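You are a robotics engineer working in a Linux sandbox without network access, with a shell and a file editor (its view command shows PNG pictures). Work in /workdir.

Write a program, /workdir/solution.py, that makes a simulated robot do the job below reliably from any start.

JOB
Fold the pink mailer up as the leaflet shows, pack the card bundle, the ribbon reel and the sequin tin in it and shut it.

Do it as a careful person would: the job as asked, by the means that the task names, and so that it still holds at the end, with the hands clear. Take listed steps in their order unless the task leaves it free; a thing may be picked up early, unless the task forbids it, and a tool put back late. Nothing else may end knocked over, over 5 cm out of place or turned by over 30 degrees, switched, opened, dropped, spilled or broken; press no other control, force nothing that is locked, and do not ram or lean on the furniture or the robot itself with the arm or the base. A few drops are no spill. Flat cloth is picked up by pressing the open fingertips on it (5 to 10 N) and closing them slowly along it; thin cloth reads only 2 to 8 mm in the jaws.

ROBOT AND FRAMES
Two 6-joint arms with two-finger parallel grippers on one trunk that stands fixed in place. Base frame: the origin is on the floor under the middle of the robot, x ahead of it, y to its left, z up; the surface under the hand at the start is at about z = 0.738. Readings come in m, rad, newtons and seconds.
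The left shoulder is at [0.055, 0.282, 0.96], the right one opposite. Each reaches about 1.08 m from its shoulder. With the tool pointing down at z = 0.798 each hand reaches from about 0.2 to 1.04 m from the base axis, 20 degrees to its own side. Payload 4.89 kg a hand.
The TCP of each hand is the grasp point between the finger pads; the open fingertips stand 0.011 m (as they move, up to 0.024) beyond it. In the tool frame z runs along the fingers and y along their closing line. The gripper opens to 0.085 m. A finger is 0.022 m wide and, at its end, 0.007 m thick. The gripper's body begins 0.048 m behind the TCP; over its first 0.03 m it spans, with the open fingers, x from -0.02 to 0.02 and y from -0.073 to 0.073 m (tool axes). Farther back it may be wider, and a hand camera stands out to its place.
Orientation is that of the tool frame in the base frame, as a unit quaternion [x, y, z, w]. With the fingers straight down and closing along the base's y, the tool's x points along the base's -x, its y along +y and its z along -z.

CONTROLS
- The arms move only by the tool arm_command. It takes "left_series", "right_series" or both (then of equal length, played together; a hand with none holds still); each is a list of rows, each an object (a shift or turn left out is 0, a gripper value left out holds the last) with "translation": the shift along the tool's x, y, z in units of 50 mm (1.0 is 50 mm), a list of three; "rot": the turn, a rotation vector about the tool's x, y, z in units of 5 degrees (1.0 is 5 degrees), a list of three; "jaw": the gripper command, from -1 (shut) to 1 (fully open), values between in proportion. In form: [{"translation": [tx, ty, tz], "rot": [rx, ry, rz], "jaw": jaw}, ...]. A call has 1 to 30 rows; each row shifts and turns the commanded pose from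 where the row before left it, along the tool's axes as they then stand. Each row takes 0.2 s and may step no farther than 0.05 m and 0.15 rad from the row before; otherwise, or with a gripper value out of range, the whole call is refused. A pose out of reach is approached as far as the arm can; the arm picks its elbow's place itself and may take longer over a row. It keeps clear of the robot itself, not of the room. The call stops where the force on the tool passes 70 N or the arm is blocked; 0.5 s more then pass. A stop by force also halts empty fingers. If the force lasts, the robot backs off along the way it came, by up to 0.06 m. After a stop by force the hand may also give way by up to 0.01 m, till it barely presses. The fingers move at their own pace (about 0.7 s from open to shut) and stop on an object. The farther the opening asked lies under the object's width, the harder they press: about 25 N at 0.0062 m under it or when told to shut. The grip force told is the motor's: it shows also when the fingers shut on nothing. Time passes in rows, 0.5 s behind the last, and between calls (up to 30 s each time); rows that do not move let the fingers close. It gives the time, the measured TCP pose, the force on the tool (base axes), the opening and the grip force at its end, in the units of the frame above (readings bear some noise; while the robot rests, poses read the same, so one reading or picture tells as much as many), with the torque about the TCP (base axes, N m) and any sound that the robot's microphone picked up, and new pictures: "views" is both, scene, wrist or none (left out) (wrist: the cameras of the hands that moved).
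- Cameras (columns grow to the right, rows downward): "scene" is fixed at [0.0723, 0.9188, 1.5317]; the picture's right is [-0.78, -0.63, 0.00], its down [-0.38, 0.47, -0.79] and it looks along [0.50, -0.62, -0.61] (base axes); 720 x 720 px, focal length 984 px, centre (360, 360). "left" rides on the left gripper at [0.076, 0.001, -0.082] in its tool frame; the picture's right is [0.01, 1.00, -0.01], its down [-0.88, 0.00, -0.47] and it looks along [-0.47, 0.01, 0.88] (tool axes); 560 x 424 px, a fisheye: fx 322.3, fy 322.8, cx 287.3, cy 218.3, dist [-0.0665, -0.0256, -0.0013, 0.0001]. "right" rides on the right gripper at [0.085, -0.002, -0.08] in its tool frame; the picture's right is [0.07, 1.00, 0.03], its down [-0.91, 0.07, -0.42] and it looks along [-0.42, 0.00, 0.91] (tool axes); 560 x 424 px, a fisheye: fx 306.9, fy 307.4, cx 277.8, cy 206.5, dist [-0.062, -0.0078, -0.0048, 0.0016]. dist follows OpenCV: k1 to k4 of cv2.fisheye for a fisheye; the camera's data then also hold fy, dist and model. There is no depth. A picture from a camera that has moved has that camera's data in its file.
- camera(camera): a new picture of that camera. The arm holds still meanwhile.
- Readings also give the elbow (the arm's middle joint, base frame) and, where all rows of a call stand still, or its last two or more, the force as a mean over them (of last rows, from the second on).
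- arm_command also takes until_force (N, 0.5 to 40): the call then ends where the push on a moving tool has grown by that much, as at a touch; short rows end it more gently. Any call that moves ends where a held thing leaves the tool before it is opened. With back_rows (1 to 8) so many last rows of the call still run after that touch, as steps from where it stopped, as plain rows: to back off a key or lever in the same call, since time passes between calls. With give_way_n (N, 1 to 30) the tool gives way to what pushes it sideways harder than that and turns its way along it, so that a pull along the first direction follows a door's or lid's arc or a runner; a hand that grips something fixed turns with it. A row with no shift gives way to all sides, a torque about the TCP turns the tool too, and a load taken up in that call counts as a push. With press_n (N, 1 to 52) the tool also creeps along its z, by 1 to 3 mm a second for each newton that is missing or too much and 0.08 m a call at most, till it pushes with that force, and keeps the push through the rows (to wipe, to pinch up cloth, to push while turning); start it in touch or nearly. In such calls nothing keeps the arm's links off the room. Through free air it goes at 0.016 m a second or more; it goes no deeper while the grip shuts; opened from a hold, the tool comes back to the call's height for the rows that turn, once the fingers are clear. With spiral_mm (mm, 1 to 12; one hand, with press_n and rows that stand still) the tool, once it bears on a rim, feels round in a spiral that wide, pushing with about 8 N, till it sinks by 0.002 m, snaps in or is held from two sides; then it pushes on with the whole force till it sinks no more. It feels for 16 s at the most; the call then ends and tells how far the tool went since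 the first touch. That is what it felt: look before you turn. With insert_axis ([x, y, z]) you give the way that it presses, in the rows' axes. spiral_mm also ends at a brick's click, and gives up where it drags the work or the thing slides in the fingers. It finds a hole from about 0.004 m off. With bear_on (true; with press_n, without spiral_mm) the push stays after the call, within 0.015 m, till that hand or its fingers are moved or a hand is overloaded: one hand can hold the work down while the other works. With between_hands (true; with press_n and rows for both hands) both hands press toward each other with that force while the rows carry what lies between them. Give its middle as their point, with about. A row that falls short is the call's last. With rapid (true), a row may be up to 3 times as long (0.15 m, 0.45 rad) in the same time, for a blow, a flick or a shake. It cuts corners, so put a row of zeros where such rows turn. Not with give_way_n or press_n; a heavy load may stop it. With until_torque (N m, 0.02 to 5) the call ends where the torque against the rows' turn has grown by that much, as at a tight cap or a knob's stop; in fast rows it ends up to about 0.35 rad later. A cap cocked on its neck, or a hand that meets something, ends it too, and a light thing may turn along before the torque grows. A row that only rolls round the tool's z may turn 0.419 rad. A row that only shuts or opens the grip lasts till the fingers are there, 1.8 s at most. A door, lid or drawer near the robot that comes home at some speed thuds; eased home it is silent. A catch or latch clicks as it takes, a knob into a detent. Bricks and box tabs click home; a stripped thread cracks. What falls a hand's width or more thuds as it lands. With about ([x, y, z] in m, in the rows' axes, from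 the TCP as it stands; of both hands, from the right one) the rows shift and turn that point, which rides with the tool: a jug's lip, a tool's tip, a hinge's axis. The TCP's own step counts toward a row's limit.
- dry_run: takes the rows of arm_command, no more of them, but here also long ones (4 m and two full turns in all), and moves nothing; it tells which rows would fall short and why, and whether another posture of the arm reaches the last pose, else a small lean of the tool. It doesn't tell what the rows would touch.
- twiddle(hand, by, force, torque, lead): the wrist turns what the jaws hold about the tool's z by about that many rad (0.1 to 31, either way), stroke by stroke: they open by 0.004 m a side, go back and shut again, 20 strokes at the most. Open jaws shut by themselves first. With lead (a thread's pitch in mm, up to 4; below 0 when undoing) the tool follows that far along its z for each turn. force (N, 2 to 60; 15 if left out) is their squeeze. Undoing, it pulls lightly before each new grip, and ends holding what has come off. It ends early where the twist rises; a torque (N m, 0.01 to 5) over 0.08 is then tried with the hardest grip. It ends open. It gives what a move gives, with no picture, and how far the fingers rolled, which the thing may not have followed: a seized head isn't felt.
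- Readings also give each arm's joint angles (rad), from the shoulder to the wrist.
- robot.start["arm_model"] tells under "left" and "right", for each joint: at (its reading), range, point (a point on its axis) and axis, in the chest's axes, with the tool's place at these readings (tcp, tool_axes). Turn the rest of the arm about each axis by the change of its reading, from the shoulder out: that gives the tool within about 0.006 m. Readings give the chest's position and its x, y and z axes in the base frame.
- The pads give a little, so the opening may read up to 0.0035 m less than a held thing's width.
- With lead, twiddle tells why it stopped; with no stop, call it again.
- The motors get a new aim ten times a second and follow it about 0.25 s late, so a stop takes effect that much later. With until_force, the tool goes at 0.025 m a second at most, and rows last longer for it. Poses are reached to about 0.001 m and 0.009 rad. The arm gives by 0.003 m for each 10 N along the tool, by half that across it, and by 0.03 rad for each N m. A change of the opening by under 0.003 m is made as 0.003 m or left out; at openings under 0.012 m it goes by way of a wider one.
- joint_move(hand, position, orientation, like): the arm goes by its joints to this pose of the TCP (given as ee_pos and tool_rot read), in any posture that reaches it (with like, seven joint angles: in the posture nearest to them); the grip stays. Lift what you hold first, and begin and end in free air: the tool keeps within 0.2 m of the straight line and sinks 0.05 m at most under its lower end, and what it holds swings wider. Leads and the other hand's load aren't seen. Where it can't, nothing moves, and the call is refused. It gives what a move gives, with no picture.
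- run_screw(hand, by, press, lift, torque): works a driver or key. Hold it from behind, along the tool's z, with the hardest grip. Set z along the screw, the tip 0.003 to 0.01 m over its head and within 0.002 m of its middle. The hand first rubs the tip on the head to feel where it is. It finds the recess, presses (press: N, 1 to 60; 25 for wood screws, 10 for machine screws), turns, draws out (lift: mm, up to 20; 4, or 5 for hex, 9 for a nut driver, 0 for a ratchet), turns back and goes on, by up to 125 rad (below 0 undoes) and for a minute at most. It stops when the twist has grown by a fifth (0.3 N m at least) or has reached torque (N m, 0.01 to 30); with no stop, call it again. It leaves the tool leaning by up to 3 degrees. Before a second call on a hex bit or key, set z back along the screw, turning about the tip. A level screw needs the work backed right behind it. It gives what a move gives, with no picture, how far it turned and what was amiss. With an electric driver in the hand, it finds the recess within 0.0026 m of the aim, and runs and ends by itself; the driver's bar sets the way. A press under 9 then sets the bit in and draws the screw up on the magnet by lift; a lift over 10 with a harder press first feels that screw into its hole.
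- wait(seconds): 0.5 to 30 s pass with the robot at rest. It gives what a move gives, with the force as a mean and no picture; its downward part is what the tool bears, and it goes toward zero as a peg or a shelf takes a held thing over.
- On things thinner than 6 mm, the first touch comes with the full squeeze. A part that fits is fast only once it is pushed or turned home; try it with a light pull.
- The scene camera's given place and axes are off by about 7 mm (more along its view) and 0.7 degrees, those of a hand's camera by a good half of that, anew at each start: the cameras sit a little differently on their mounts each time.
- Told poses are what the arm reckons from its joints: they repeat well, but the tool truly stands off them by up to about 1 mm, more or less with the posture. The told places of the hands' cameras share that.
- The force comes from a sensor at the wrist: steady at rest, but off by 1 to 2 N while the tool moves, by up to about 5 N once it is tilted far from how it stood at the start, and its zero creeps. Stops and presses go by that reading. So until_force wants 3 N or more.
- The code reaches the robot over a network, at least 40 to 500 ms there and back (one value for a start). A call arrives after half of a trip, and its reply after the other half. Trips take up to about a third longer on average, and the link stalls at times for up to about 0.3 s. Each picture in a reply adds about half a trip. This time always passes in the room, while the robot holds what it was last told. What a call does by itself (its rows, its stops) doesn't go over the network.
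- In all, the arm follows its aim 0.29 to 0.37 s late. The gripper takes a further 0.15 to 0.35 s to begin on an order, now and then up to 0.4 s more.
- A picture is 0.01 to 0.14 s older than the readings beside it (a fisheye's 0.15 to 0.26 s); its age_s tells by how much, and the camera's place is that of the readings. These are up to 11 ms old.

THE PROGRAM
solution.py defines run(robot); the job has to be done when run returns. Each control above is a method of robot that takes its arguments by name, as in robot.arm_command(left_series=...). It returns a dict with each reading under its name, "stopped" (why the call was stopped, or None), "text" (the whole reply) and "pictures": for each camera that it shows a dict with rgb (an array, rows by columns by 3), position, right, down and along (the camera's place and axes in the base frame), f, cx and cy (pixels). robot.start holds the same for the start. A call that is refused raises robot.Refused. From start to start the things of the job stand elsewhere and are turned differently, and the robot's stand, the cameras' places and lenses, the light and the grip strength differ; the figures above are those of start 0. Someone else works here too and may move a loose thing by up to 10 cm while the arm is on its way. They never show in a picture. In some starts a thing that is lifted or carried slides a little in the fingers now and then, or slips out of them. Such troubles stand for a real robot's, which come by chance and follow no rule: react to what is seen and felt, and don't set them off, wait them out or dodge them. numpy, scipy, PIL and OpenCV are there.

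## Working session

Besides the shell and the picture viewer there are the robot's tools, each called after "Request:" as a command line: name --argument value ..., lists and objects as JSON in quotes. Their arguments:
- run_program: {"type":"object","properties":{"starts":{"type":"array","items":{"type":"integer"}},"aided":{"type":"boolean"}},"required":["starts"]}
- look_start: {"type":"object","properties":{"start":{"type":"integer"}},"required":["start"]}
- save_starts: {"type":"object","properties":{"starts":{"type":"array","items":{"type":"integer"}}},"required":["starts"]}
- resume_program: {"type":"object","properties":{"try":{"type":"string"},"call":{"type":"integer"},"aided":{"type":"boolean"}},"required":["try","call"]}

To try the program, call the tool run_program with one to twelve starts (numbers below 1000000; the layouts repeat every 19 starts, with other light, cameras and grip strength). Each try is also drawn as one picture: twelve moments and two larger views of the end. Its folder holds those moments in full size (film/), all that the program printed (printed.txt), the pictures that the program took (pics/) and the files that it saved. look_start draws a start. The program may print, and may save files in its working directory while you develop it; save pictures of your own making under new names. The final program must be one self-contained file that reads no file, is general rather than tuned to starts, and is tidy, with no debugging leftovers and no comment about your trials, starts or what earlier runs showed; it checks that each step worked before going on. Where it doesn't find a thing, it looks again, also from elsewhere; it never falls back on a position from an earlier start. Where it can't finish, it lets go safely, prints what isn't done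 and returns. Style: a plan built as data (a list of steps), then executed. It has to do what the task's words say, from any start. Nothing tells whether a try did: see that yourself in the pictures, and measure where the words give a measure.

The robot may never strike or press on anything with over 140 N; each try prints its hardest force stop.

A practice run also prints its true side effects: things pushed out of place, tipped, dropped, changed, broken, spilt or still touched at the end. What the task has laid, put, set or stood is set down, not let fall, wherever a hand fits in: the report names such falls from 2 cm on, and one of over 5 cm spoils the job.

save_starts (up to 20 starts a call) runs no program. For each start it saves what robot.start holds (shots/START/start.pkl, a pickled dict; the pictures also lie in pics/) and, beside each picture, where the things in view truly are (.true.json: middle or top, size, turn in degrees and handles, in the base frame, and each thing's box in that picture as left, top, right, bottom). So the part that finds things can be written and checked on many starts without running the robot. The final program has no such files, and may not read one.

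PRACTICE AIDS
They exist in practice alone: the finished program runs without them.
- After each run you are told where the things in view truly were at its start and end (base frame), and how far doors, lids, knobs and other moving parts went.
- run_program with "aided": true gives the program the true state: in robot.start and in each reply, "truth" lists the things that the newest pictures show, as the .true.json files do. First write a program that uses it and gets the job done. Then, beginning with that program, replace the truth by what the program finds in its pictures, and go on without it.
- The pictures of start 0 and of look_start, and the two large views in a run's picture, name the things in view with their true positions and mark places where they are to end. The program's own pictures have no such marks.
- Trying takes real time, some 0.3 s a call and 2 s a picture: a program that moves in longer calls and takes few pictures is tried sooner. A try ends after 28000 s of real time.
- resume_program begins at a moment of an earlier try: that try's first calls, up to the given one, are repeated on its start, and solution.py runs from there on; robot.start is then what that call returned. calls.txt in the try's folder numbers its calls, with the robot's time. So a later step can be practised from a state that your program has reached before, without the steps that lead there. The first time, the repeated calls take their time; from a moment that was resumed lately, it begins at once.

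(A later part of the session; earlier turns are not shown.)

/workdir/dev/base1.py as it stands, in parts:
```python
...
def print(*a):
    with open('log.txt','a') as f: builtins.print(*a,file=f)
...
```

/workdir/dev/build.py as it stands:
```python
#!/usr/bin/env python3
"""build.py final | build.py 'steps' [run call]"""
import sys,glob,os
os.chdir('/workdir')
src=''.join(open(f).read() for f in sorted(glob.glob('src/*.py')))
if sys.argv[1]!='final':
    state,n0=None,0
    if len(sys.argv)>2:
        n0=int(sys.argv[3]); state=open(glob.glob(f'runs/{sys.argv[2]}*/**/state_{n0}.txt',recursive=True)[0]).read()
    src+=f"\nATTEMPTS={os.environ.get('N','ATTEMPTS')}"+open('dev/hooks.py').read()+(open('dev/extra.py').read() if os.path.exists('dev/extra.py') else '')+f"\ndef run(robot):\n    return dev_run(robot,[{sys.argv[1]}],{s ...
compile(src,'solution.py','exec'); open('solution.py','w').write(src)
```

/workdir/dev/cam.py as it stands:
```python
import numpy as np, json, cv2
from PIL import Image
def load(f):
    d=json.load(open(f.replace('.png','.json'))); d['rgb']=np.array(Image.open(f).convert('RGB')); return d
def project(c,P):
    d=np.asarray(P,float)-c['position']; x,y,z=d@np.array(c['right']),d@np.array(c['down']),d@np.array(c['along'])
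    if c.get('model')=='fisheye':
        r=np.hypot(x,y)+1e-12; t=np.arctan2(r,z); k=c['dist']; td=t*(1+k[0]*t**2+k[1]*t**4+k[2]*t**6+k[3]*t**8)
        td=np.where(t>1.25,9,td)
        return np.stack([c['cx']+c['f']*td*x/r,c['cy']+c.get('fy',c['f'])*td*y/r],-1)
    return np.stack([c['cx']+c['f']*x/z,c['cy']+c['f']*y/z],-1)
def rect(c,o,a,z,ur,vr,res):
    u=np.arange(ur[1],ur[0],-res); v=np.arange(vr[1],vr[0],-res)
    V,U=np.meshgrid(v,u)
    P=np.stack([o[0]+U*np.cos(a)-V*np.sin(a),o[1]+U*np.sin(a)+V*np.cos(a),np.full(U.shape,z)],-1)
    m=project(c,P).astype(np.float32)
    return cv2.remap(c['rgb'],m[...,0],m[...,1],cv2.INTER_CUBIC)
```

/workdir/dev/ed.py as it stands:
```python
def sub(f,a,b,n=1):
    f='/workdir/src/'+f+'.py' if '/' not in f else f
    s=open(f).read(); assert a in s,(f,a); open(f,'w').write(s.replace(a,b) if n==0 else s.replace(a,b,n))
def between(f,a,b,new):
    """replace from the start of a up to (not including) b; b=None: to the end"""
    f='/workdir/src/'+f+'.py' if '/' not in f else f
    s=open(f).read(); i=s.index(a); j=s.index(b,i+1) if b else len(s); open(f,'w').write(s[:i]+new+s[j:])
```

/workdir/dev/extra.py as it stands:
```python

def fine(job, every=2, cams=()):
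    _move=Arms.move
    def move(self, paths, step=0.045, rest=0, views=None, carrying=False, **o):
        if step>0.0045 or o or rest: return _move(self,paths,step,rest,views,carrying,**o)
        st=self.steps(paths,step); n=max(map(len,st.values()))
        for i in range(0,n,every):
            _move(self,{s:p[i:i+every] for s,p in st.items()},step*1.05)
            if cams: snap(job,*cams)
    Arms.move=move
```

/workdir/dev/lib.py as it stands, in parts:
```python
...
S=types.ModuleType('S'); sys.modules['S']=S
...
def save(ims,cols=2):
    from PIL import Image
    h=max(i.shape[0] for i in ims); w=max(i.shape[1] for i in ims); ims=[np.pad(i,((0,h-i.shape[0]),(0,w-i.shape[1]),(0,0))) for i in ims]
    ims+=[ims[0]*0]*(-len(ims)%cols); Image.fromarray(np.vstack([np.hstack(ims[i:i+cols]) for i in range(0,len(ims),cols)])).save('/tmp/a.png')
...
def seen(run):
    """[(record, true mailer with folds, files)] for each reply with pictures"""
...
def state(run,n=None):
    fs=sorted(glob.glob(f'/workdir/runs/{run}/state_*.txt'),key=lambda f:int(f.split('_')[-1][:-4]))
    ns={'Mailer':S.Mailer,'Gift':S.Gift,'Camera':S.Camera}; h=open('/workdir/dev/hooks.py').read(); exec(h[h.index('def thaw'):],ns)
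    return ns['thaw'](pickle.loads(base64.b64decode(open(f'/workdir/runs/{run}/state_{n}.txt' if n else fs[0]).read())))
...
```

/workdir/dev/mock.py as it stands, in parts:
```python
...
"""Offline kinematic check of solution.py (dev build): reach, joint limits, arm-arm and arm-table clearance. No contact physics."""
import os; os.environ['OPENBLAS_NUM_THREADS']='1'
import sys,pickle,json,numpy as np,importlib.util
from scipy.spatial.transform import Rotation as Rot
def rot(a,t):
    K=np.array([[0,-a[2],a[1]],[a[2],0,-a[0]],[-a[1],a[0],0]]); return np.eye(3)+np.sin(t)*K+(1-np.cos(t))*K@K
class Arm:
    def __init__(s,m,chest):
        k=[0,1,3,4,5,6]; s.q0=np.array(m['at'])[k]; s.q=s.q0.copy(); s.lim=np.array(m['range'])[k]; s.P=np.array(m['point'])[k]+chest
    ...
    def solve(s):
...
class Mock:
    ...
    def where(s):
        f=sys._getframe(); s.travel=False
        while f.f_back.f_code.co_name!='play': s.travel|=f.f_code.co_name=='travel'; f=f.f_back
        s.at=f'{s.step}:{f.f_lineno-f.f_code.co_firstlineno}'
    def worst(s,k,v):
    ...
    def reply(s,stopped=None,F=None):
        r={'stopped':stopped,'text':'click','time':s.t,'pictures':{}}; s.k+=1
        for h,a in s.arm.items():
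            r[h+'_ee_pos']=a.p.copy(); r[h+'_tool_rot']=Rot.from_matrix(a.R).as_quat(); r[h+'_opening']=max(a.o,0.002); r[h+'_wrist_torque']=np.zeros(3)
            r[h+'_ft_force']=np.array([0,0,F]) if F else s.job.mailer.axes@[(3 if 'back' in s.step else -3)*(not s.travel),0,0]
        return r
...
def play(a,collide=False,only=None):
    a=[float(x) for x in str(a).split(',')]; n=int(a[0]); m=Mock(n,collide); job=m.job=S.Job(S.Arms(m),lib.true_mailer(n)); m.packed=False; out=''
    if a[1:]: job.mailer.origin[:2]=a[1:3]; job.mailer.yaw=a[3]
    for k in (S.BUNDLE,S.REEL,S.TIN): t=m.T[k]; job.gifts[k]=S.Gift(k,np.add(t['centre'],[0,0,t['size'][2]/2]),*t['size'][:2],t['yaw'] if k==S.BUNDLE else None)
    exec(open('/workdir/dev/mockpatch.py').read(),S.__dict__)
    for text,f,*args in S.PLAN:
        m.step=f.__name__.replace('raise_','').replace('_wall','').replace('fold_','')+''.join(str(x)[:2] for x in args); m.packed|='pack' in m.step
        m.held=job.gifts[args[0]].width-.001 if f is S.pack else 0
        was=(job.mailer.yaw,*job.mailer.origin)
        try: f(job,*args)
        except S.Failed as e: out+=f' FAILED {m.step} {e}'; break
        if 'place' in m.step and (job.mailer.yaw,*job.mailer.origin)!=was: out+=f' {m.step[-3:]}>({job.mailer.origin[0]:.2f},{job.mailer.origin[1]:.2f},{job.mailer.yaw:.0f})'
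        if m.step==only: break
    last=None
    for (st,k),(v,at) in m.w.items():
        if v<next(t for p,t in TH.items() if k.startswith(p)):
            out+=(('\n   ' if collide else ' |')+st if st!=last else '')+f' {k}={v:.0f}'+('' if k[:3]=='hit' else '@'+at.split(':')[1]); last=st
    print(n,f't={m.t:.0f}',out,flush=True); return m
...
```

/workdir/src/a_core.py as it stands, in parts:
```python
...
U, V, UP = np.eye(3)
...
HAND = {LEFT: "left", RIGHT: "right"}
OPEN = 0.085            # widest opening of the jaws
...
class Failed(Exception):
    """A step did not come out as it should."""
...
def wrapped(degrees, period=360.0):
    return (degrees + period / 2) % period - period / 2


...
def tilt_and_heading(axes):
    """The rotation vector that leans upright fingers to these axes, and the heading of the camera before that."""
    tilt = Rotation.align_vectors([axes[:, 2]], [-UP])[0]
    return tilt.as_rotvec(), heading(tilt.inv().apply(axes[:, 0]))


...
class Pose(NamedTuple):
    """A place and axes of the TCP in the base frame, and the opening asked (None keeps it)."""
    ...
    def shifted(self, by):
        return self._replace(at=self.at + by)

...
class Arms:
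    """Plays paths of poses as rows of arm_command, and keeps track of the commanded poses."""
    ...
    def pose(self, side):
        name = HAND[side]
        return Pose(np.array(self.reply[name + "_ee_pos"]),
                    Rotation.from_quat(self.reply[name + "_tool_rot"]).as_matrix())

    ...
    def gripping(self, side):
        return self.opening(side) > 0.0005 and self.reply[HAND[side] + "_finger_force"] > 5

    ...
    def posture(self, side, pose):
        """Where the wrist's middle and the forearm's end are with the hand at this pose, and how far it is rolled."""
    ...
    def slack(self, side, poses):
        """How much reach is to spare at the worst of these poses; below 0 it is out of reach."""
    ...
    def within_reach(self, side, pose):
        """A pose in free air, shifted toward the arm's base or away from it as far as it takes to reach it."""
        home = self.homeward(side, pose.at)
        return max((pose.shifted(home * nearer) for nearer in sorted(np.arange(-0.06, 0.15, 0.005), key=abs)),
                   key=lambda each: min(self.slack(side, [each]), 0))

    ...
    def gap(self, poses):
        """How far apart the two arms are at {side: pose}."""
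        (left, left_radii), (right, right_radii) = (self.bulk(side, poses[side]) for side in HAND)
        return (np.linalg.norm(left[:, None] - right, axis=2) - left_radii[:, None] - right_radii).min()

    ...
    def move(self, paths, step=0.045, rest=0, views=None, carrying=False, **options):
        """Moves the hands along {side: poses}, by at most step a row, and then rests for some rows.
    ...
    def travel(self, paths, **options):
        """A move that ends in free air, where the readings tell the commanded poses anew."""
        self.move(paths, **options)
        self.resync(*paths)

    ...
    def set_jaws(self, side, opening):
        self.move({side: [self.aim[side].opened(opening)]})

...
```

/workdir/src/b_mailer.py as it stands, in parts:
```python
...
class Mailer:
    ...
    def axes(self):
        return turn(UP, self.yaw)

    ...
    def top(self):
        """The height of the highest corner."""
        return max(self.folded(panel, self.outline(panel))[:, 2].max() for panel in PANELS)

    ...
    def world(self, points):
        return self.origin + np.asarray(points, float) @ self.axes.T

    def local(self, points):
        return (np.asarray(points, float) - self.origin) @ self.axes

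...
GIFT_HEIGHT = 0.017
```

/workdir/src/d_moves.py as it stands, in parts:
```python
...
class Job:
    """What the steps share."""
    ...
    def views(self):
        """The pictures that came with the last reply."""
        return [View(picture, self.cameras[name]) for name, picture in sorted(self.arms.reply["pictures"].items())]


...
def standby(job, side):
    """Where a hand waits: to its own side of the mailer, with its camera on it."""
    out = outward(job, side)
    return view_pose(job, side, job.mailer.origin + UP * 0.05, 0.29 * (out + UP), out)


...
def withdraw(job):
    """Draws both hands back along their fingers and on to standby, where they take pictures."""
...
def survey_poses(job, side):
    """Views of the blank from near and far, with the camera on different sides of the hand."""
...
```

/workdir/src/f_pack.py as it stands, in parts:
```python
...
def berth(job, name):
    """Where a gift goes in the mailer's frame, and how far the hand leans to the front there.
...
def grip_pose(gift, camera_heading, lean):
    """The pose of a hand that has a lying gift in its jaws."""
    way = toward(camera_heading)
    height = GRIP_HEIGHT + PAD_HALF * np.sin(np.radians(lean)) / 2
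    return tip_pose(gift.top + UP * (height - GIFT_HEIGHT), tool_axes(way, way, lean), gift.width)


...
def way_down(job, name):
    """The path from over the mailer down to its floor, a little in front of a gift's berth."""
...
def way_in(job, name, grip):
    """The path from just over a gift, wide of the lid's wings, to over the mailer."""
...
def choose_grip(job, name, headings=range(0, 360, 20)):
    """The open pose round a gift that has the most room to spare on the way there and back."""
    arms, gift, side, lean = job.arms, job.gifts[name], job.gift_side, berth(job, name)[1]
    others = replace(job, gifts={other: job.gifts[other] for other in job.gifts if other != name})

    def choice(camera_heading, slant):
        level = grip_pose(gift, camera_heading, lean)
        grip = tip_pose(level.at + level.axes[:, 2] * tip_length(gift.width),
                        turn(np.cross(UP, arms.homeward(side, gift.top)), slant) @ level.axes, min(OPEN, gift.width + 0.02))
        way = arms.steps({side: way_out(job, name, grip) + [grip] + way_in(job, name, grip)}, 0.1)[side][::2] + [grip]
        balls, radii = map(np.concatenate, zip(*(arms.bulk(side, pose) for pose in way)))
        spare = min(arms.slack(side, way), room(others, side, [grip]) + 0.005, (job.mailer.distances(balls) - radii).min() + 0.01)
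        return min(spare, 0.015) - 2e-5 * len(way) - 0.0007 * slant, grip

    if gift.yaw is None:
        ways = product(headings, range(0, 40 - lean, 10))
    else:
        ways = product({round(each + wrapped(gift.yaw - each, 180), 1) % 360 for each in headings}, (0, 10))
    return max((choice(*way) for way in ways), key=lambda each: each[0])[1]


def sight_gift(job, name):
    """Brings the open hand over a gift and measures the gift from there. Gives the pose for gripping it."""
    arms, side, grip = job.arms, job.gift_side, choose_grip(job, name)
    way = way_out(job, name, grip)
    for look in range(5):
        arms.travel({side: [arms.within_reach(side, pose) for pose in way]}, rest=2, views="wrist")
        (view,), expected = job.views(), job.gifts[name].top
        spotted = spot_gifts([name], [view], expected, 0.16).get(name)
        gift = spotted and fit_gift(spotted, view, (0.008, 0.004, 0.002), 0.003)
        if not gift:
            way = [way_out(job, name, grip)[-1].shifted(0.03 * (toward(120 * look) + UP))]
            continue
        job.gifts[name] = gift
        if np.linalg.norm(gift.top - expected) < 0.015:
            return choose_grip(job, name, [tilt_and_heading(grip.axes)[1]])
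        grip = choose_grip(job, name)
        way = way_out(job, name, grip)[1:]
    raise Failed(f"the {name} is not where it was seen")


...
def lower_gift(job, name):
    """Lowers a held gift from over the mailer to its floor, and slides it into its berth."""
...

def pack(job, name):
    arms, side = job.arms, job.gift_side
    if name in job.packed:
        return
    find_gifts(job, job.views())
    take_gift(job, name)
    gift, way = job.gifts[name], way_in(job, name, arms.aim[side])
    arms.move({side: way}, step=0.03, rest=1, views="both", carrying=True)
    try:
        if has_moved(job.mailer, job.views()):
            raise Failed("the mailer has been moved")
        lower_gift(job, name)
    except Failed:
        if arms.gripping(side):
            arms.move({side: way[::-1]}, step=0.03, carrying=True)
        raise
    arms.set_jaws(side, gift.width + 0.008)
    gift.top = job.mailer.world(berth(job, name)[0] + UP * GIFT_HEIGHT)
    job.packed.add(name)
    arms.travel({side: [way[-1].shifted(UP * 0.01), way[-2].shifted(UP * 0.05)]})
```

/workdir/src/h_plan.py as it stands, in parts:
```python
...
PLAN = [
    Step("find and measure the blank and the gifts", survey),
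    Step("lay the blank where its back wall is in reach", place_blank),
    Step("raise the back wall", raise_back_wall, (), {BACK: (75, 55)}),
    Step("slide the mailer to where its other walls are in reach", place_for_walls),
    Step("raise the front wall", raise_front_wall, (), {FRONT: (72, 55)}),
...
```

```bash
cd /workdir && dev/c 44 84 200 130 | grep -vE "approach|withdraw"; N=1 python3 dev/build.py '(lambda job: job.mailer.folds.update({("outer", -1): 52, ("rim", -1): 35, ("inner", -1): 70}),),*P(9,10)' 053_start44 148
```

```text
87 pinch:2 r o2.8; 
88 raise_side_w:12 r o2.8; F=74 Ro=5 |box(-1,-0,14) y-0 t6
89 raise_side_w:13 l F(2,-1,1); 
90 raise_side_w:14 l F(2,0,1); r o3.2; F=77 Lfe=106 Lbe=97 Lo=94 Lt=10 Li=9 Ro=0 |box(-1,1,1) y-0 t0
91 raise_side_w:16 l F(2,-0,2); r o2.8; 
92 raise_side_w:17 l F(2,-2,1); Lfe=86 Lbe=89 Lo=49 Lt=1 Li=1
93 raise_side_w:18 r o30.1; F=72
  seen 568 left outer wall=50/49
== raise_side_wall -1 t=300 call=94 F=72 B=57 Lo=49 Lt=1 Li=1 |box(0,1,1) y-0 t0 
97 pinch:2 l o2.8; 
98 raise_side_w:12 l o2.8; |box(0,1,14) y-0 t7
99 raise_side_w:13 r F(-2,-1,-2); 
100 raise_side_w:14 l o3.2; r F(-2,-1,-2); F=76 Rfe=103 Rbe=96 Ro=93 Rt=10 Ri=9 |box(0,1,2) y-0 t0
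101 raise_side_w:16 l o3.2; r F(-2,-1,-3); 
102 raise_side_w:17 r F(-2,-0,-2); Rfe=89 Ro=48 Rt=1 Ri=1
103 raise_side_w:18 l o30.1; F=72
  seen 560 right outer wall=50/48
== roll_side_wall -1 t=327 call=104 F=72 B=58 Lo=48 Lt=1 Li=1 Ro=48 Rt=1 Ri=1 |box(1,0,1) y-0 t0 
107 square_walls:6 l o85.1; 
108 square_walls:7 l o85.1; 
109 square_walls:8 l F(0,-0,6) e(0,0,-16) o86.8; B=61
110 square_walls:10 l F(-0,1,6) e(1,0,-19) o73.1; F=87 B=74
111 square_walls:10 l F(1,0,7) e(1,0,-19) o58.4; F=90 B=80 Lo=44
112 square_walls:6 l e(-1,0,-3) o54.9; F=72 B=75
113 square_walls:7 l o84.7; 
114 square_walls:8 l F(1,-1,8) e(0,0,-18) o87.5; F=75 B=77
115 square_walls:10 l F(0,-1,9) e(1,0,-18) o73.1; F=86 B=87 lid=-3
116 square_walls:10 l F(-0,-1,10) e(1,0,-19) o58.8; F=90 B=90
117 square_walls:10 l F(-0,1,9) e(1,0,-20) o42.7; lid=-5 Lfe=88
118 square_walls:10 l F(-0,-1,9) e(1,0,-21) o30.8; F=92 B=91
119 square_walls:12 l F(-1,-0,17) o31.5; lid=-7
120 square_walls:19 l F(-1,0,10) e(-0,0,-5) o30.4; 
121 square_walls:19 l F(1,1,5) e(-0,-0,-6) o29.7; F=89 B=89 lid=-2
122 square_walls:19 l F(0,0,5) e(0,0,-7) o29.0; 
123 roll_side_wa:16 r o58.1; B=88
124 roll_side_wa:17 r F(-1,-0,2) o58.4; Ro=90 Rt=65 Ri=13
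125 roll_side_wa:19 r F(-0,1,2) o40.9; Rt=100 Ri=55
126 roll_side_wa:22 r F(-1,-2,2) e(-1,1,7) o17.1; F=87 Lfe=85 Lbe=85 Rt=76 Ri=96 |box(0,-3,1) y-0 t0 LEFT-TOOL
127 roll_side_wa:22 r F(-6,-1,14) e(-1,2,7) o9.1; Rt=72 Ri=108 |box(1,1,1) y-0 t0
128 roll_side_wa:23 r F(-4,-2,24) e(1,2,13) o9.1; Rt=80 Ri=100 heard: click, click
129 roll_side_wa:28 r e(1,2,13) o30.4; 
130 roll_side_wa:29 r; 
131 roll_side_wa:30 r e(-0,0,13);  touch
132 roll_side_wa:31 r F(-5,-2,42) e(-0,1,-2); Rt=94 Ri=86
133 roll_side_wa:32 r e(-0,0,-27); 
  seen 594 left back ear=92/85 right outer wall=89/90
== roll_side_wall 1 t=425 call=134 lid=-1 Lbe=85 Lo=43 Lt=1 Li=1 |box(1,0,1) y0 t0 
137 roll_side_wa:7 r o9.5; 
138 roll_side_wa:16 l o58.4; 
139 roll_side_wa:17 l F(0,0,3) o58.4; Lfe=90 Lbe=90 Lo=90 Lt=65 Li=13
140 roll_side_wa:19 l F(0,-0,2) o40.9; Lt=100 Li=55
141 roll_side_wa:22 l F(-2,-12,16) e(0,-4,6) o20.6; [r F(0,7,0) d(-1,2,-0)] Lt=84 Li=84
142 roll_side_wa:23 l F(-1,-3,18) e(1,-0,8) o9.1; Lt=79 Li=102
143 roll_side_wa:26 l o25.5; Lt=84 Li=96 heard: click, click
144 roll_side_wa:22 l F(-0,-2,-0) o9.5; 
145 roll_side_wa:23 l F(-4,-2,23) e(1,-0,10) o9.5; 
146 roll_side_wa:28 l e(1,-1,10) o30.4; 
147 roll_side_wa:29 l; F=89
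148 roll_side_wa:30 l F(-0,-0,2) e(-0,-0,13);  touch
149 roll_side_wa:31 l F(-7,-1,41) e(-0,0,-2); Lt=95 Li=85
150 roll_side_wa:32 l e(-0,1,-22); 
151 roll_side_wa:34 r o29.7; 
  seen 561 left outer wall=92/90
== end DONE t=475 real=287 call=152 Li=85 |box(-1,0,1) y-1 t0 
```

Request:
resume_program --try "053_start44" --call 148 --aided true

```text
start 44: the program ran to its end; ended at 562 s after 43 calls; force stops 0; side effects: none; picture: runs/058_start44/film.png
truly, at the start (base frame, m): pink mailer middle [0.759, 0.197, 0.736], turned -49.0 degrees; card bundle middle [0.807, -0.258, 0.75], turned 98.0 degrees; pink mailer inside top [0.762, 0.2, 0.737], turned -49.0 degrees; ribbon reel middle [0.798, -0.156, 0.749], turned 10.0 degrees; sequin tin middle [0.792, -0.072, 0.749], turned 93.0 degrees; pink mailer left front ear middle [0.604, 0.227, 0.736], turned to -0.0 degrees (shut 90.0, open 0.0); pink mailer left inner wall middle [0.617, 0.362, 0.736], turned to 0.0 degrees (shut 90.0, open 0.0); pink mailer left wall top middle [0.643, 0.332, 0.736], turned to 0.0 degrees (shut 90.0, open 0.0); pink mailer left outer wall middle [0.67, 0.301, 0.736], turned to 0.0 degrees (shut 90.0, open 0.0); pink mailer front wall middle [0.684, 0.132, 0.736], turned to 0.0 degrees (shut 90.0, open 0.0); pink mailer left back ear middle [0.753, 0.355, 0.736], turned to 0.0 degrees (shut 90.0, open 0.0); gift board middle [0.806, -0.187, 0.738], turned -169.0 degrees
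truly, at the end (base frame, m): pink mailer middle [0.729, 0.277, 0.736], turned -85.0 degrees; card bundle middle [0.807, -0.258, 0.75], turned 98.0 degrees; pink mailer inside top [0.733, 0.277, 0.737], turned -85.0 degrees; ribbon reel middle [0.798, -0.156, 0.749], turned 10.0 degrees; sequin tin middle [0.792, -0.072, 0.749], turned 93.0 degrees; pink mailer right lid wing middle [0.837, 0.169, 0.867], turned to -0.0 degrees (shut 90.0, open 0.0); pink mailer left lid wing middle [0.818, 0.4, 0.867], turned to -1.1 degrees (shut 90.0, open 0.0); pink mailer left inner wall middle [0.713, 0.466, 0.812], turned to 0.9 degrees (shut 90.0, open 0.0); pink mailer right inner wall middle [0.738, 0.166, 0.814], turned to 73.5 degrees (shut 90.0, open 0.0); pink mailer right wall top middle [0.74, 0.131, 0.798], turned to 35.5 degrees (shut 90.0, open 0.0); pink mailer tuck flap middle [0.853, 0.287, 0.958], turned to -0.0 degrees (shut 90.0, open 0.0); pink mailer left wall top middle [0.716, 0.436, 0.786], turned to 0.8 degrees (shut 90.0, open 0.0); pink mailer left front ear middle [0.674, 0.373, 0.779], turned to 80.1 degrees (shut 90.0, open 0.0); pink mailer right front ear middle [0.69, 0.176, 0.779], turned to 85.9 degrees (shut 90.0, open 0.0); pink mailer lid middle [0.827, 0.285, 0.867], turned to -0.6 degrees (shut 90.0, open 0.0); pink mailer right outer wall middle [0.739, 0.155, 0.766], turned to 51.7 degrees (shut 90.0, open 0.0)
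truly, parts that move: pink mailer left front ear turns from 90 (shut) to 0 (open) degrees: -0 at the start, -0 to 101.5 on the way, 80.1 at the end; pink mailer left inner wall turns from 90 (shut) to 0 (open) degrees: 0 at the start, -0.1 to 6.7 on the way, 0.9 at the end; pink mailer left wall top turns from 90 (shut) to 0 (open) degrees: 0 at the start, -0.2 to 7.6 on the way, 0.8 at the end; pink mailer left outer wall turns from 90 (shut) to 0 (open) degrees: 0 at the start, -1.9 to 96.2 on the way, 39.2 at the end; pink mailer front wall turns from 90 (shut) to 0 (open) degrees: 0 at the start, 0 to 90.1 on the way, 85.2 at the end; pink mailer left back ear turns from 90 (shut) to 0 (open) degrees: 0 at the start, 0 to 102.5 on the way, 81.5 at the end; pink mailer left lid wing turns from 90 (shut) to 0 (open) degrees: 0.9 at the start, -1.1 to 0.9 on the way, -1.1 at the end; pink mailer right lid wing turns from 90 (shut) to 0 (open) degrees: -0 at the start, -0 to -0 on the way, -0 at the end
Could not roll the right side wall over: the side wall's tabs did not click home
```

```bash
cd /workdir && dev/c 44 84 200 130 | grep -vE "approach|withdraw"
```

```text
  seen 624 left back ear=92/85 right wall top=22/35 right inner wall=81/72
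== roll_side_wall -1 t=450 call=149 F=72 B=75 lid=-1 Lfe=82 Lbe=85 Lo=44 Lt=1 Li=1 Ro=52 Rt=35 Ri=72 |box(1,0,1) y0 t0 
152 square_walls:6 l o85.1; 
153 square_walls:7 l o85.1; 
154 square_walls:8 l F(0,0,8) e(1,0,-18) o87.5; F=76 B=77
155 square_walls:10 l F(1,2,6) e(1,-0,-18) o72.8; F=85 B=87
156 square_walls:10 l F(0,0,6) e(1,-0,-17) o57.7; F=87 B=89 Lo=39
157 square_walls:6 l e(-1,-0,-3) o53.9; F=72 B=74
158 square_walls:7 l o85.1; 
159 square_walls:8 l F(-0,-0,8) e(1,0,-18) o87.8; F=76 B=77
160 square_walls:10 l F(0,0,10) e(1,0,-18) o73.1; F=87 B=87 lid=-3
161 square_walls:10 l F(-0,1,10) e(1,0,-19) o59.2; B=90 Lfe=83
162 square_walls:10 l F(-0,1,10) e(1,0,-20) o43.0; F=89 Lo=36
163 square_walls:10 l F(-0,-1,10) e(1,0,-21) o31.1; lid=-5 Lfe=85 Lbe=87
164 square_walls:12 l F(-1,-1,17) o31.1; Lo=29
165 square_walls:19 l F(-0,1,6) e(-1,-0,-4) o30.8; Lo=38
166 square_walls:19 l F(0,1,4) e(-1,0,-6) o30.1; F=87 lid=-2
167 square_walls:19 l F(1,1,4) e(-1,1,-5) o28.7; F=85 B=87
168 roll_side_wa:16 r F(-2,-1,-3) o84.7; 
169 roll_side_wa:17 r o55.3; Lfe=92 Lbe=94 Ro=76 Rt=37 Ri=74 |box(1,8,1) y0 t0
170 roll_side_wa:19 r o40.9; F=88 Lfe=85 Lbe=86 Lo=40 Ro=88 Rt=50 Ri=104 |box(2,-0,1) y0 t0 LEFT-TOOL
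171 roll_side_wa:19 r o40.9; 
172 roll_side_wa:22 r F(-0,6,9) e(-0,3,5) o9.1; Lbe=84 Ro=90 Rt=60 Ri=120 |box(1,2,1) y0 t0
173 roll_side_wa:23 r F(-4,4,24) e(1,3,13) o9.1; Rt=62 Ri=118
174 roll_side_wa:26 [l F(0,0,6)] r o25.2; Lfe=83 Rt=70 Ri=110
175 roll_side_wa:22 r F(-1,2,0) o9.1; Lbe=82 Lo=38 |box(1,0,1) y0 t0
176 roll_side_wa:23 r F(-6,-2,23) e(0,0,13) o9.1; 
177 roll_side_wa:26 r o25.5; Rt=64
178 roll_side_wa:22 r F(0,2,-0) o9.1; Ri=115
179 roll_side_wa:23 r F(-7,-3,22) e(1,0,13) o9.1; 
180 roll_side_wa:26 r o25.5; Ri=108
181 roll_side_wa:28 r o30.8; Rt=62
182 roll_side_wa:29 r o8.4; Rt=33 Ri=131 |box(2,-3,7) y0 t3
183 roll_side_wa:30 r e(0,-1,9) o8.8; Rt=38 Ri=129 |box(2,-0,1) y0 t0 touch
184 roll_side_wa:31 r F(-2,-5,24) e(1,0,-21) o9.1; Rt=60 Ri=119
185 roll_side_wa:32 r F(1,0,-3) e(-0,1,-36) o10.5; Rt=56 Ri=121 |box(-2,-6,10) y-1 t5
TROUBLE Failed("the side wall's tabs did not click home") lid=-2 Lfe=82 Lbe=82 Lo=38 Lw=-1 Rt=56 Ri=121 |box(-2,-6,10) y-1 t5 
189 let_go:8 r o30.8; F=86 Lfe=80 Ro=84 Rt=41 Ri=88 |box(-0,-5,4) y-1 t2
190 let_go:10 l o26.9; r o30.4; F=72 B=75 Rfe=86 Ro=52 Rt=36 Ri=74 |box(-3,3,1) y-2 t0
  seen 459 lid=9/-1 left back ear=92/82 right outer wall=51/52 right wall top=22/36
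FAILED roll_side_wall(-1,) call=191 the side wall's tabs did not click home
== end GAVE UP t=562 real=142 call=191 F=72 B=75 Lfe=80 Lbe=82 Lo=39 Lw=-1 Ro=52 Rt=36 Ri=74 |box(1,1,1) y0 t0 
```

```bash
cd /workdir; grep -nE "^== pack|gift|take_gift|sight_gift|TROUBLE" runs/053_start45/log.txt | cut -d: -f2- | sed -E '/^(==|TROUBLE)/s/ (F|B|[LR](fe|be|o|t|i|w))=(8[4-9]|9[0-7])//g' | cut -c1-150 | head -40; ls runs/053_start45 | grep state | tr '\n' ' '
```

```text
== pack card bundle t=421 call=137 |box(-1,1,1) y0 t0 
138 sight_gift:5 r o75.2; 
  gift card bundle [-1.  -0.6 -1.6]
139 take_gift:3 r o75.2; 
140 take_gift:4 r e(-1,0,22) o75.6;  touch
141 take_gift:7 r o75.2; 
142 take_gift:8 r o55.6; 
TROUBLE Failed('stopped in row 7 (right hand): the held thing left the tool; the commanded pose is now the measured one') |box(-1,1,1) y0 t0 
== pack card bundle t=446 call=148 |box(-1,1,1) y0 t0 
149 sight_gift:5 r o75.2; 
  gift card bundle [-1.4 -0.7 -1.7]
150 take_gift:3 r o75.2; 
151 take_gift:4 r e(-1,0,22) o75.2;  touch
152 take_gift:7 r o75.2; 
153 take_gift:8 r o55.6; 
155 lower_gift:4 r e(1,0,14) o55.6;  touch
156 lower_gift:7 r o55.6; 
== pack ribbon reel t=481 call=159 |box(-0,1,1) y0 t0 card[6, -35, 10]t0
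160 sight_gift:5 r o70.4; 
  gift ribbon reel [ 0.6 -0.5  0.4]
161 take_gift:3 r o70.4; 
162 take_gift:4 r F(0,-0,3) e(0,1,22) o67.6;  touch
163 take_gift:7 r o67.6; 
164 take_gift:8 r o47.2; 
166 lower_gift:4 r e(1,1,14) o47.2;  touch
167 lower_gift:7 r o47.2; 
== pack sequin tin t=515 call=170 |box(-0,0,1) y0 t0 card[6, -36, 10]t0 ribb[33, 48, 11]t0
171 sight_gift:5 r e(1,0,2) o65.9; 
  gift sequin tin [-2.8 -0.6 -0.2]
172 take_gift:3 r o62.9; 
173 take_gift:4 r e(-0,0,34) o62.9;  touch
TROUBLE Failed('the fingers did not get down beside the sequin tin') |box(-0,0,1) y0 t0 card[6, -36, 10]t0 ribb[33, 48, 11]t0
== pack sequin tin t=533 call=178 |box(-0,0,1) y0 t0 card[6, -35, 10]t0 ribb[33, 48, 11]t0
179 sight_gift:5 r o65.9; 
  gift sequin tin [-2.5 -0.5 -0.1]
180 take_gift:3 r o62.9; 
181 take_gift:4 r F(1,-0,2) e(-0,0,34) o62.9;  touch
TROUBLE Failed('the fingers did not get down beside the sequin tin') |box(-0,0,1) y0 t0 card[6, -35, 10]t0 ribb[33, 48, 11]t0
== pack sequin tin t=550 call=186 |box(-0,0,1) y0 t0 card[6, -35, 10]t0 ribb[33, 48, 11]t0
187 sight_gift:5 r o65.9; 
state_115.txt state_130.txt state_137.txt state_148.txt state_159.txt state_170.txt state_178.txt state_186.txt state_194.txt state_202.txt state_23.txt state_30.txt state_43.txt state_5.txt state_57.txt state_6.txt state_73.txt state_83.txt state_93.txt 
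```

```bash
cd /workdir && python3 - <<'EOF'
import sys; sys.path.insert(0,'dev')
from lib import *
import body
d=state('053_start45',178); R={r['n']:(r,m,f) for r,m,f in seen('053_start45')}
T=R[171][0]['T']; print(T['sequin tin'],T['gift board']); print(d['gifts'][S.TIN], d['mailer'].origin)
st=pickle.load(open('shots/7/start.pkl','rb'))
class Rb: start=st
A=S.Arms(Rb); A.aim={k:S.Pose(*v) for k,v in d['aim'].items()}
job=S.Job(A,d['cameras'],d['mailer'],d['gifts'],d['packed'],d['gift_side'])
g=S.choose_grip(job,S.TIN); print(g, S.tilt_and_heading(g.axes), A.slack(-1,[g]))
ims=[cam.load(R[171][2][0])['rgb'],cam.load(R[176][2][0])['rgb']]
save(ims)
EOF
```

```text
{'name': 'sequin tin', 'centre': [0.944, 0.097, 0.759], 'size': [0.043, 0.043, 0.016], 'yaw': 147.0, 'tilt': 0, 'foot_top_z': [0.751, 0.767]} {'name': 'gift board', 'centre': [0.858, 0.073, 0.748], 'size': [0.111, 0.253, 0.006], 'yaw': 124.0, 'tilt': 0, 'foot_top_z': [0.745, 0.751]}
Gift(name='sequin tin', top=array([0.941175  , 0.09636387, 0.76881554]), length=np.float64(0.046), width=np.float64(0.04280282167267007), yaw=None) [0.65431274 0.30665998 0.74581554]
Pose(at=array([0.93271606, 0.09178272, 0.77155879]), axes=array([[-0.88464634, -0.05842946,  0.46258713],
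       [ 0.06721362,  0.96577391,  0.25052561],
       [-0.46139266,  0.25271872, -0.8504411 ]]), opening=np.float64(0.06280282167267007)) (array([ 0.26381353, -0.48712282,  0.        ]), 179.72801224050795) 0.015087598359873278
```

View /tmp/a.png

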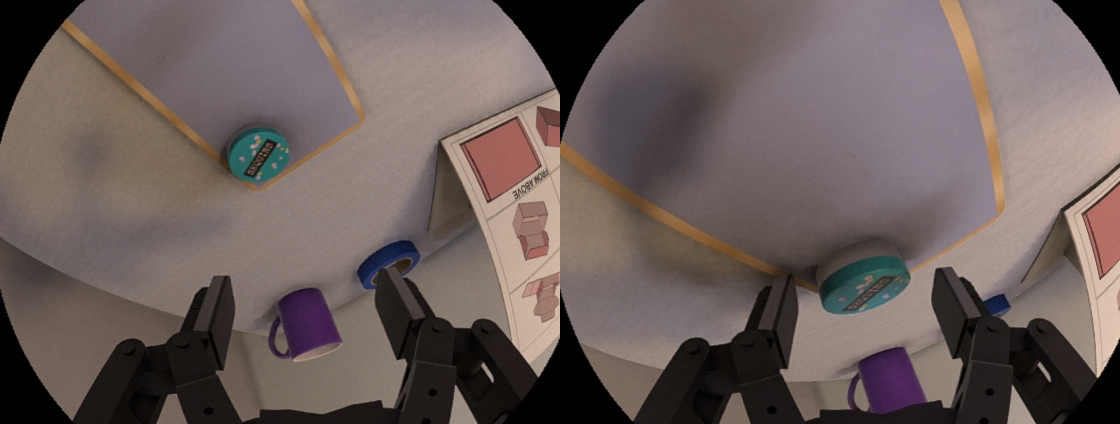

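```bash
cd /workdir && grep -nE "OOR|out of reach|other arm" runs/053_start48/log.txt | head -3 | cut -c1-300; ls runs/053_start48 | grep state | tr '\n' ' '; python3 - <<'EOF'
import sys; sys.path.insert(0,'dev')
from ed import *
open('dev/mockpatch.py','w').write('''
def has_moved(m,v): return False
def review(job,worked=()): withdraw(job)
def find_gifts(job,views): pass
Job.views=lambda self:[None]
def spot_gifts(names,views,middle,reach): return {n:JOB.gifts[n] for n in names}
def fit_gift(g,*a): return g
def survey(job):
    for poses in zip(*(survey_poses(job, side) for side in HAND)): job.arms.travel({side: [pose] for side, pose in zip(HAND, poses)})
PLAN[0]=PLAN[0]._replace(act=survey)
''')
f='dev/mock.py'
sub(f,"    for text,f,*args in S.PLAN:","    S.JOB=job\n    for text,f,args,folds in S.PLAN:")
sub(f,"        try: f(job,*args)\n","        try:\n            f(job,*args); job.mailer.folds.update({p:u for p,(u,_) in folds.items()})\n            if f is S.fold_ears: job.mailer.folds.update(dict.fromkeys((S.FRONT,S.BACK),np.interp(job.mailer.height,(.064,.074),(64,55))))\n            if f is S.raise_side_wall: job.mailer.folds[S.FRONT]=72\n            S.review(job)\n")
sub(f,"s.at=f'{s.step}:{f.f_lineno-f.f_code.co_firstlineno}'","s.at=f'{s.step}:{f.f_lineno-f.f_code.co_firstlineno if f.f_code.co_name!=\"review\" else \"R\"}'")
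sub(f,"r[h+'_wrist_torque']=np.zeros(3)","r[h+'_wrist_torque']=np.zeros(3); r[h+'_finger_force']=0")
sub(f,"'text':'click'","'text':'click click'")
EOF
time python3 dev/mock.py 7 9 10 6
```

```text
195:161 pack:7 r e(-9,-75,-2) o51.7;  right hand out of reach, approached as far as the arm can: row 20 (row 20: the arm would meet the other arm; short by 0.018 m and 
196:TROUBLE Failed('a pose was out of reach') F=89 B=89 Lfe=90 Lbe=90 Lo=90 Lt=95 Li=85 Rfe=90 Rbe=90 Ro=90 Rt=92 Ri=88 |box(-2,-1,0) y0 t0 card[8, -34, 10]t0 ribb[1, -31, 96]t16
205:FAILED pack('ribbon reel',) call=168 a pose was out of reach
state_104.txt state_12.txt state_127.txt state_142.txt state_143.txt state_154.txt state_168.txt state_186.txt state_194.txt state_202.txt state_30.txt state_38.txt state_5.txt state_51.txt state_68.txt state_84.txt state_94.txt multiprocessing.pool.RemoteTraceback: 
"""
Traceback (most recent call last):
  File "/workdir/dev/mock.py", line 102, in one
    def one(a): play(a,'-c' in sys.argv,os.environ.get('ONLY'))
                ~~~~^^^^^^^^^^^^^^^^^^^^^^^^^^^^^^^^^^^^^^^^^^^
  File "/workdir/dev/mock.py", line 88, in play
    was=(job.mailer.yaw,*job.mailer.origin)
         ^^^^^^^^^^^^^^
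AttributeError: 'NoneType' object has no attribute 'yaw'
"""

The above exception was the direct cause of the following exception:

Traceback (most recent call last):
  File "/workdir/dev/mock.py", line 105, in <module>
    multiprocessing.Pool(2).map(one,[a for a in sys.argv[1:] if a!='-c'] or range(19),1)
    ~~~~~~~~~~~~~~~~~~~~~~~~~~~^^^^^^^^^^^^^^^^^^^^^^^^^^^^^^^^^^^^^^^^^^^^^^^^^^^^^^^^^
AttributeError: 'NoneType' object has no attribute 'yaw'

real	0m0.895s
user	0m0.799s
sys	0m0.090s
```

```bash
cd /workdir && sed -i 's/S.Job(S.Arms(m),lib.true_mailer(n))/S.Job(S.Arms(m),{},lib.true_mailer(n))/' dev/mock.py && time python3 dev/mock.py 7 9 10 6; python3 - <<'EOF'
import sys; sys.path.insert(0,'dev')
from lib import *
import mock
d=state('053_start48',154); m=mock.Mock(10); A=S.Arms(m)
job=S.Job(A,d['cameras'],d['mailer'],d['gifts'],d['packed'],d['gift_side']); print(job.mailer.origin,job.mailer.yaw)
goal=S.way_down(job,S.REEL)[0]; sb=S.standby(job,1); print(sb.at,A.posture(1,sb))
for dv in (-.1,-.075,-.05,0):
    p=goal.shifted(job.mailer.axes@[0,dv,0])
    for h,q in (('left',sb),('right',p)):
        a=m.arm[h]; a.p,a.R=q.at,q.axes
        for _ in range(3): e=a.solve()
    X,Y=m.arm['left'].S,m.arm['right'].S; G=np.linalg.norm(X[:,None,:3]-Y[None,:,:3],axis=2)-X[:,None,3]-Y[None,:,3]
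    print(dv,A.gap({1:sb,-1:p}),G.min(),np.unravel_index(G.argmin(),G.shape),A.posture(-1,p)[:2])
EOF
```

```text
7 t=542  ors>(0.61,0.38,3) lid>(0.68,0.30,3) |ears-1 tabler=4@9 |packca slackr=-8@19 |packse slackr=1@19
9 t=558  ank>(0.52,0.18,-5) ors>(0.60,0.32,0) lid>(0.60,0.30,0) |ears-1 tabler=5@9
10 t=539  ank>(0.44,0.12,-5) ors>(0.58,0.20,3) |ears-1 tabler=5@10
6 t=549  ors>(0.72,0.28,3) lid>(0.73,0.22,3) |ears-1 tabler=5@9
[0.54875776 0.21462131 0.75052769] -1.150187761114391
[0.52638855 0.39680389 1.05220595] (array([0.51383078, 0.49907871, 1.27117208]), array([0.36586523, 0.57357886, 1.28682217]), -111.56448974629501)
-0.1 0.20035825986341035 0.20762748281626078 (np.int64(41), np.int64(36)) (array([0.45079599, 0.09614946, 1.08090932]), array([ 0.47158578, -0.06204794,  1.03368257]))
-0.075 0.1787734042563687 0.18624863037841263 (np.int64(41), np.int64(36)) (array([0.45129782, 0.12114442, 1.08090932]), array([ 0.47648949, -0.03647373,  1.03388914]))
-0.05 0.15802761630059228 0.16574318778033373 (np.int64(41), np.int64(36)) (array([0.45179965, 0.14613939, 1.08090932]), array([ 0.48111835, -0.01083007,  1.03411185]))
0 0.12041597352973905 0.1250519214125087 (np.int64(41), np.int64(29)) (array([0.45280331, 0.19612931, 1.08090932]), array([0.48962784, 0.04060561, 1.0345916 ]))
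real	0m40.767s
user	1m12.754s
sys	0m0.173s
```

```bash
cd /workdir && grep -E "^ ?1(5[3-9]|6[0-2])\b" runs/053_start48/calls.txt | cut -c1-260; sed -n 184,195p runs/053_start48/log.txt | cut -c1-140; dev/v 053_start48:154s:162:163
```

```text
153 463.2 s arm_command
154 468.0 s arm_command
155 474.1 s arm_command
156 478.9 s arm_command
157 480.4 s arm_command
158 482.7 s arm_command
159 483.8 s arm_command
160 486.1 s arm_command
161 490.8 s arm_command
162 491.0 s camera
153 pack:19 r e(-2,-1,-0) o60.8; 
154 withdraw:7 l F(-0,0,2) o85.1; r o84.7; 
  seen 374
== pack ribbon reel t=468 call=154 F=89 B=89 Lfe=90 Lbe=90 Lo=90 Lt=95 Li=85 Rfe=90 Rbe=90 Ro=90 Rt=92 Ri=88 |box(-2,-1,0) y0 t0 card[8, -34
155 lookouts:6 l o85.1; r o84.7; 
156 sight_gift:5 r o69.9; 
  gift ribbon reel [ 0.3  0.2 -0. ]
157 take_gift:3 r o73.0; 
158 take_gift:4 r e(-0,-0,22) o73.0;  touch
159 take_gift:7 r o73.0; 
160 take_gift:8 r o51.7; 
161 pack:7 r e(-9,-75,-2) o51.7;  right hand out of reach, approached as far as the arm can: row 20 (row 20: the arm would meet the other ar
```

View /tmp/a.png

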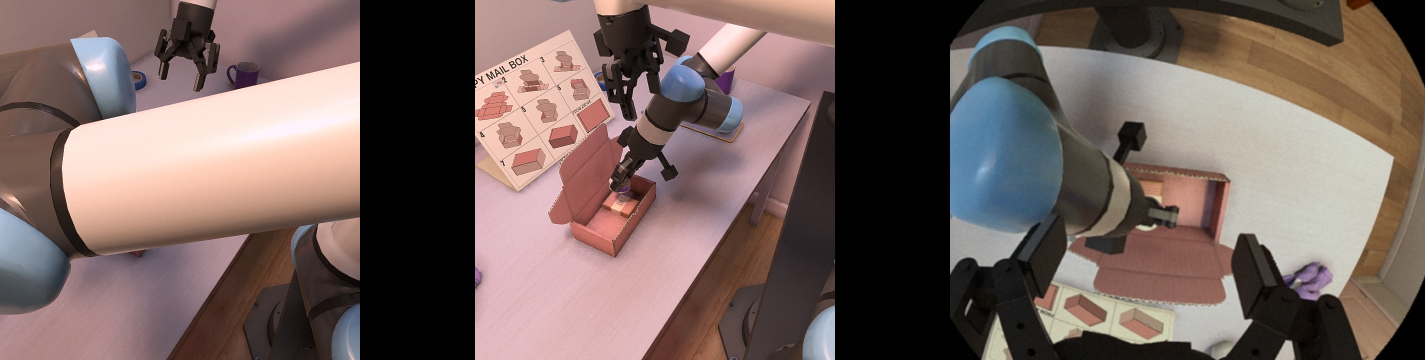

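```bash
cd /workdir; python3 - <<'EOF'
import sys; sys.path.insert(0,'dev')
from ed import *
between('f_pack','        level = grip_pose(gift, camera_heading, lean)','        way = arms.steps','''        grip = grip_pose(replace(gift, width=min(OPEN, gift.width + 0.02)), camera_heading, lean + slant)
''')
sub('f_pack','0.0007 * slant, grip','0.0007 * abs(slant), grip')
between('f_pack','    if gift.yaw is None:\n        ways','def sight_gift','''    if gift.yaw is not None:
        headings = {round(each + wrapped(gift.yaw - each, 180), 1) % 360 for each in headings}
    slants = range(0, 40 - lean, 7) if gift.yaw is None else (-7, 0, 7, 14)
    return max((choice(*way) for way in product(headings, slants)), key=lambda each: each[0])[1]


''')
between('f_pack','def pack',None,'''def pack(job, name):
    arms, mailer, side = job.arms, job.mailer, job.gift_side
    if name not in job.packed:
        find_gifts(job, job.views())
    if name in job.packed or (abs(mailer.local(job.gifts[name].top)[:2]) < (mailer.width / 2, mailer.length / 2)).all():
        return job.packed.add(name)
    arms.travel({-side: [standby(job, -side)]})
    take_gift(job, name)
    gift, way = job.gifts[name], way_in(job, name, arms.aim[side])
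    try:
        arms.move({side: way}, step=0.03, rest=1, views="both", carrying=True)
        if has_moved(mailer, job.views()):
            raise Failed("the mailer has been moved")
        lower_gift(job, name)
    except Failed:
        if arms.gripping(side):
            passed = np.argmin([np.linalg.norm(pose.at - arms.aim[side].at) for pose in way])
            lifted = arms.aim[side].shifted(UP * max(0, way[passed].at[2] - arms.aim[side].at[2]))
            arms.move({side: [lifted] + way[min(passed, 2)::-1]}, step=0.03, carrying=True)
        raise
    arms.set_jaws(side, gift.width + 0.008)
    gift.top = mailer.world(berth(job, name)[0] + UP * GIFT_HEIGHT)
    job.packed.add(name)
    arms.travel({side: [arms.within_reach(side, pose.shifted(UP * rise)) for pose, rise in ((way[-1], 0.01), (way[-2], 0.05))]})
''')
open('dev/mockpatch.py','a').write('''
import os
_tg=take_gift
def take_gift(job,name):
    _tg(job,name); t,h=tilt_and_heading(job.arms.aim[job.gift_side].axes); s=np.degrees(np.linalg.norm(t))-berth(job,name)[1]
    if abs(s)>1: print('   slant',name,round(s),job.gifts[name].top.round(2))
''' )
s=open('dev/mockpatch.py').read().replace('_tg=take_gift',"_tg=globals().get('_tg',take_gift)"); open('dev/mockpatch.py','w').write(s)
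EOF
time python3 dev/mock.py
```

```text
0 t=506  |ears-1 tabler=2@9
1 t=508  |ears-1 tabler=3@9 |packca thingmug=-37@7 ikr=-252@10 limr=0@7 tabler=-135@7 slackr=-30@10
2 t=547  ors>(0.73,0.23,2) lid>(0.73,0.21,2) |ears-1 tabler=5@9
3 t=538  ors>(0.62,0.12,16) lid>(0.62,0.12,12) |ears-1 thingribb=11@9 tabler=4@9
5 t=545  ors>(0.66,0.27,28) lid>(0.66,0.27,12) |ears-1 thingcard=8@10 tabler=5@9 |shut_lid armcardl=11@28
4 t=522  ors>(0.59,0.30,3) |ears-1 thingsucc=3@10 thingcard=6@10 tabler=4@9 |side-1 thingcard=13@9
   slant sequin tin 35 [0.94 0.1  0.77]
7 t=545  ors>(0.61,0.38,3) lid>(0.68,0.30,3) |ears-1 tabler=4@9 |packca slackr=-7@10 |packse slackr=1@23
6 t=552  ors>(0.72,0.28,3) lid>(0.73,0.22,3) |ears-1 tabler=5@9
   slant sequin tin 7 [ 0.34 -0.3   0.76]
8 t=531  ors>(0.51,0.07,11) |ears-1 tabler=5@9 |shut_lid armcardl=11@28
9 t=561  ank>(0.52,0.18,-5) ors>(0.60,0.32,0) lid>(0.60,0.30,0) |ears-1 tabler=5@9
10 t=542  ank>(0.44,0.12,-5) ors>(0.58,0.20,3) |ears-1 tabler=5@10
11 t=551  ank>(0.53,0.12,-5) ors>(0.57,0.20,0) |ears-1 tabler=3@9
12 t=528  ank>(0.57,0.20,4) |ears-1 thingcard=14@9 tabler=5@9
13 t=543  ank>(0.54,0.16,9) ors>(0.58,0.20,9) |ears-1 tabler=5@9
15 t=514  |ears-1 thingsequ=3@9 thinggift=9@9 tabler=4@9
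14 t=566  ank>(0.40,0.33,0) ors>(0.56,0.45,0) lid>(0.57,0.35,0) |front slackr=-0@6 |ears1 slackr=-7@4 |ears-1 tabler=4@9 |roll_side-1 limr=2@19 slackr=-12@19 |roll_side1 slackr=1@R |packca slackr=-7@10
16 t=563  ank>(0.51,0.20,13) ors>(0.65,0.32,13) lid>(0.65,0.30,12) |ears-1 tabler=5@9
17 t=563  ank>(0.65,0.26,-5) ors>(0.61,0.38,0) lid>(0.62,0.30,0) |ears-1 tabler=4@9 |wing1 slackr=5@4 |tuck slackr=5@4
18 t=549  ors>(0.55,0.07,16) lid>(0.55,0.07,12) |ears-1 thingribb=14@9 tabler=5@9
real	2m15.148s
user	4m20.869s
sys	0m0.217s
```

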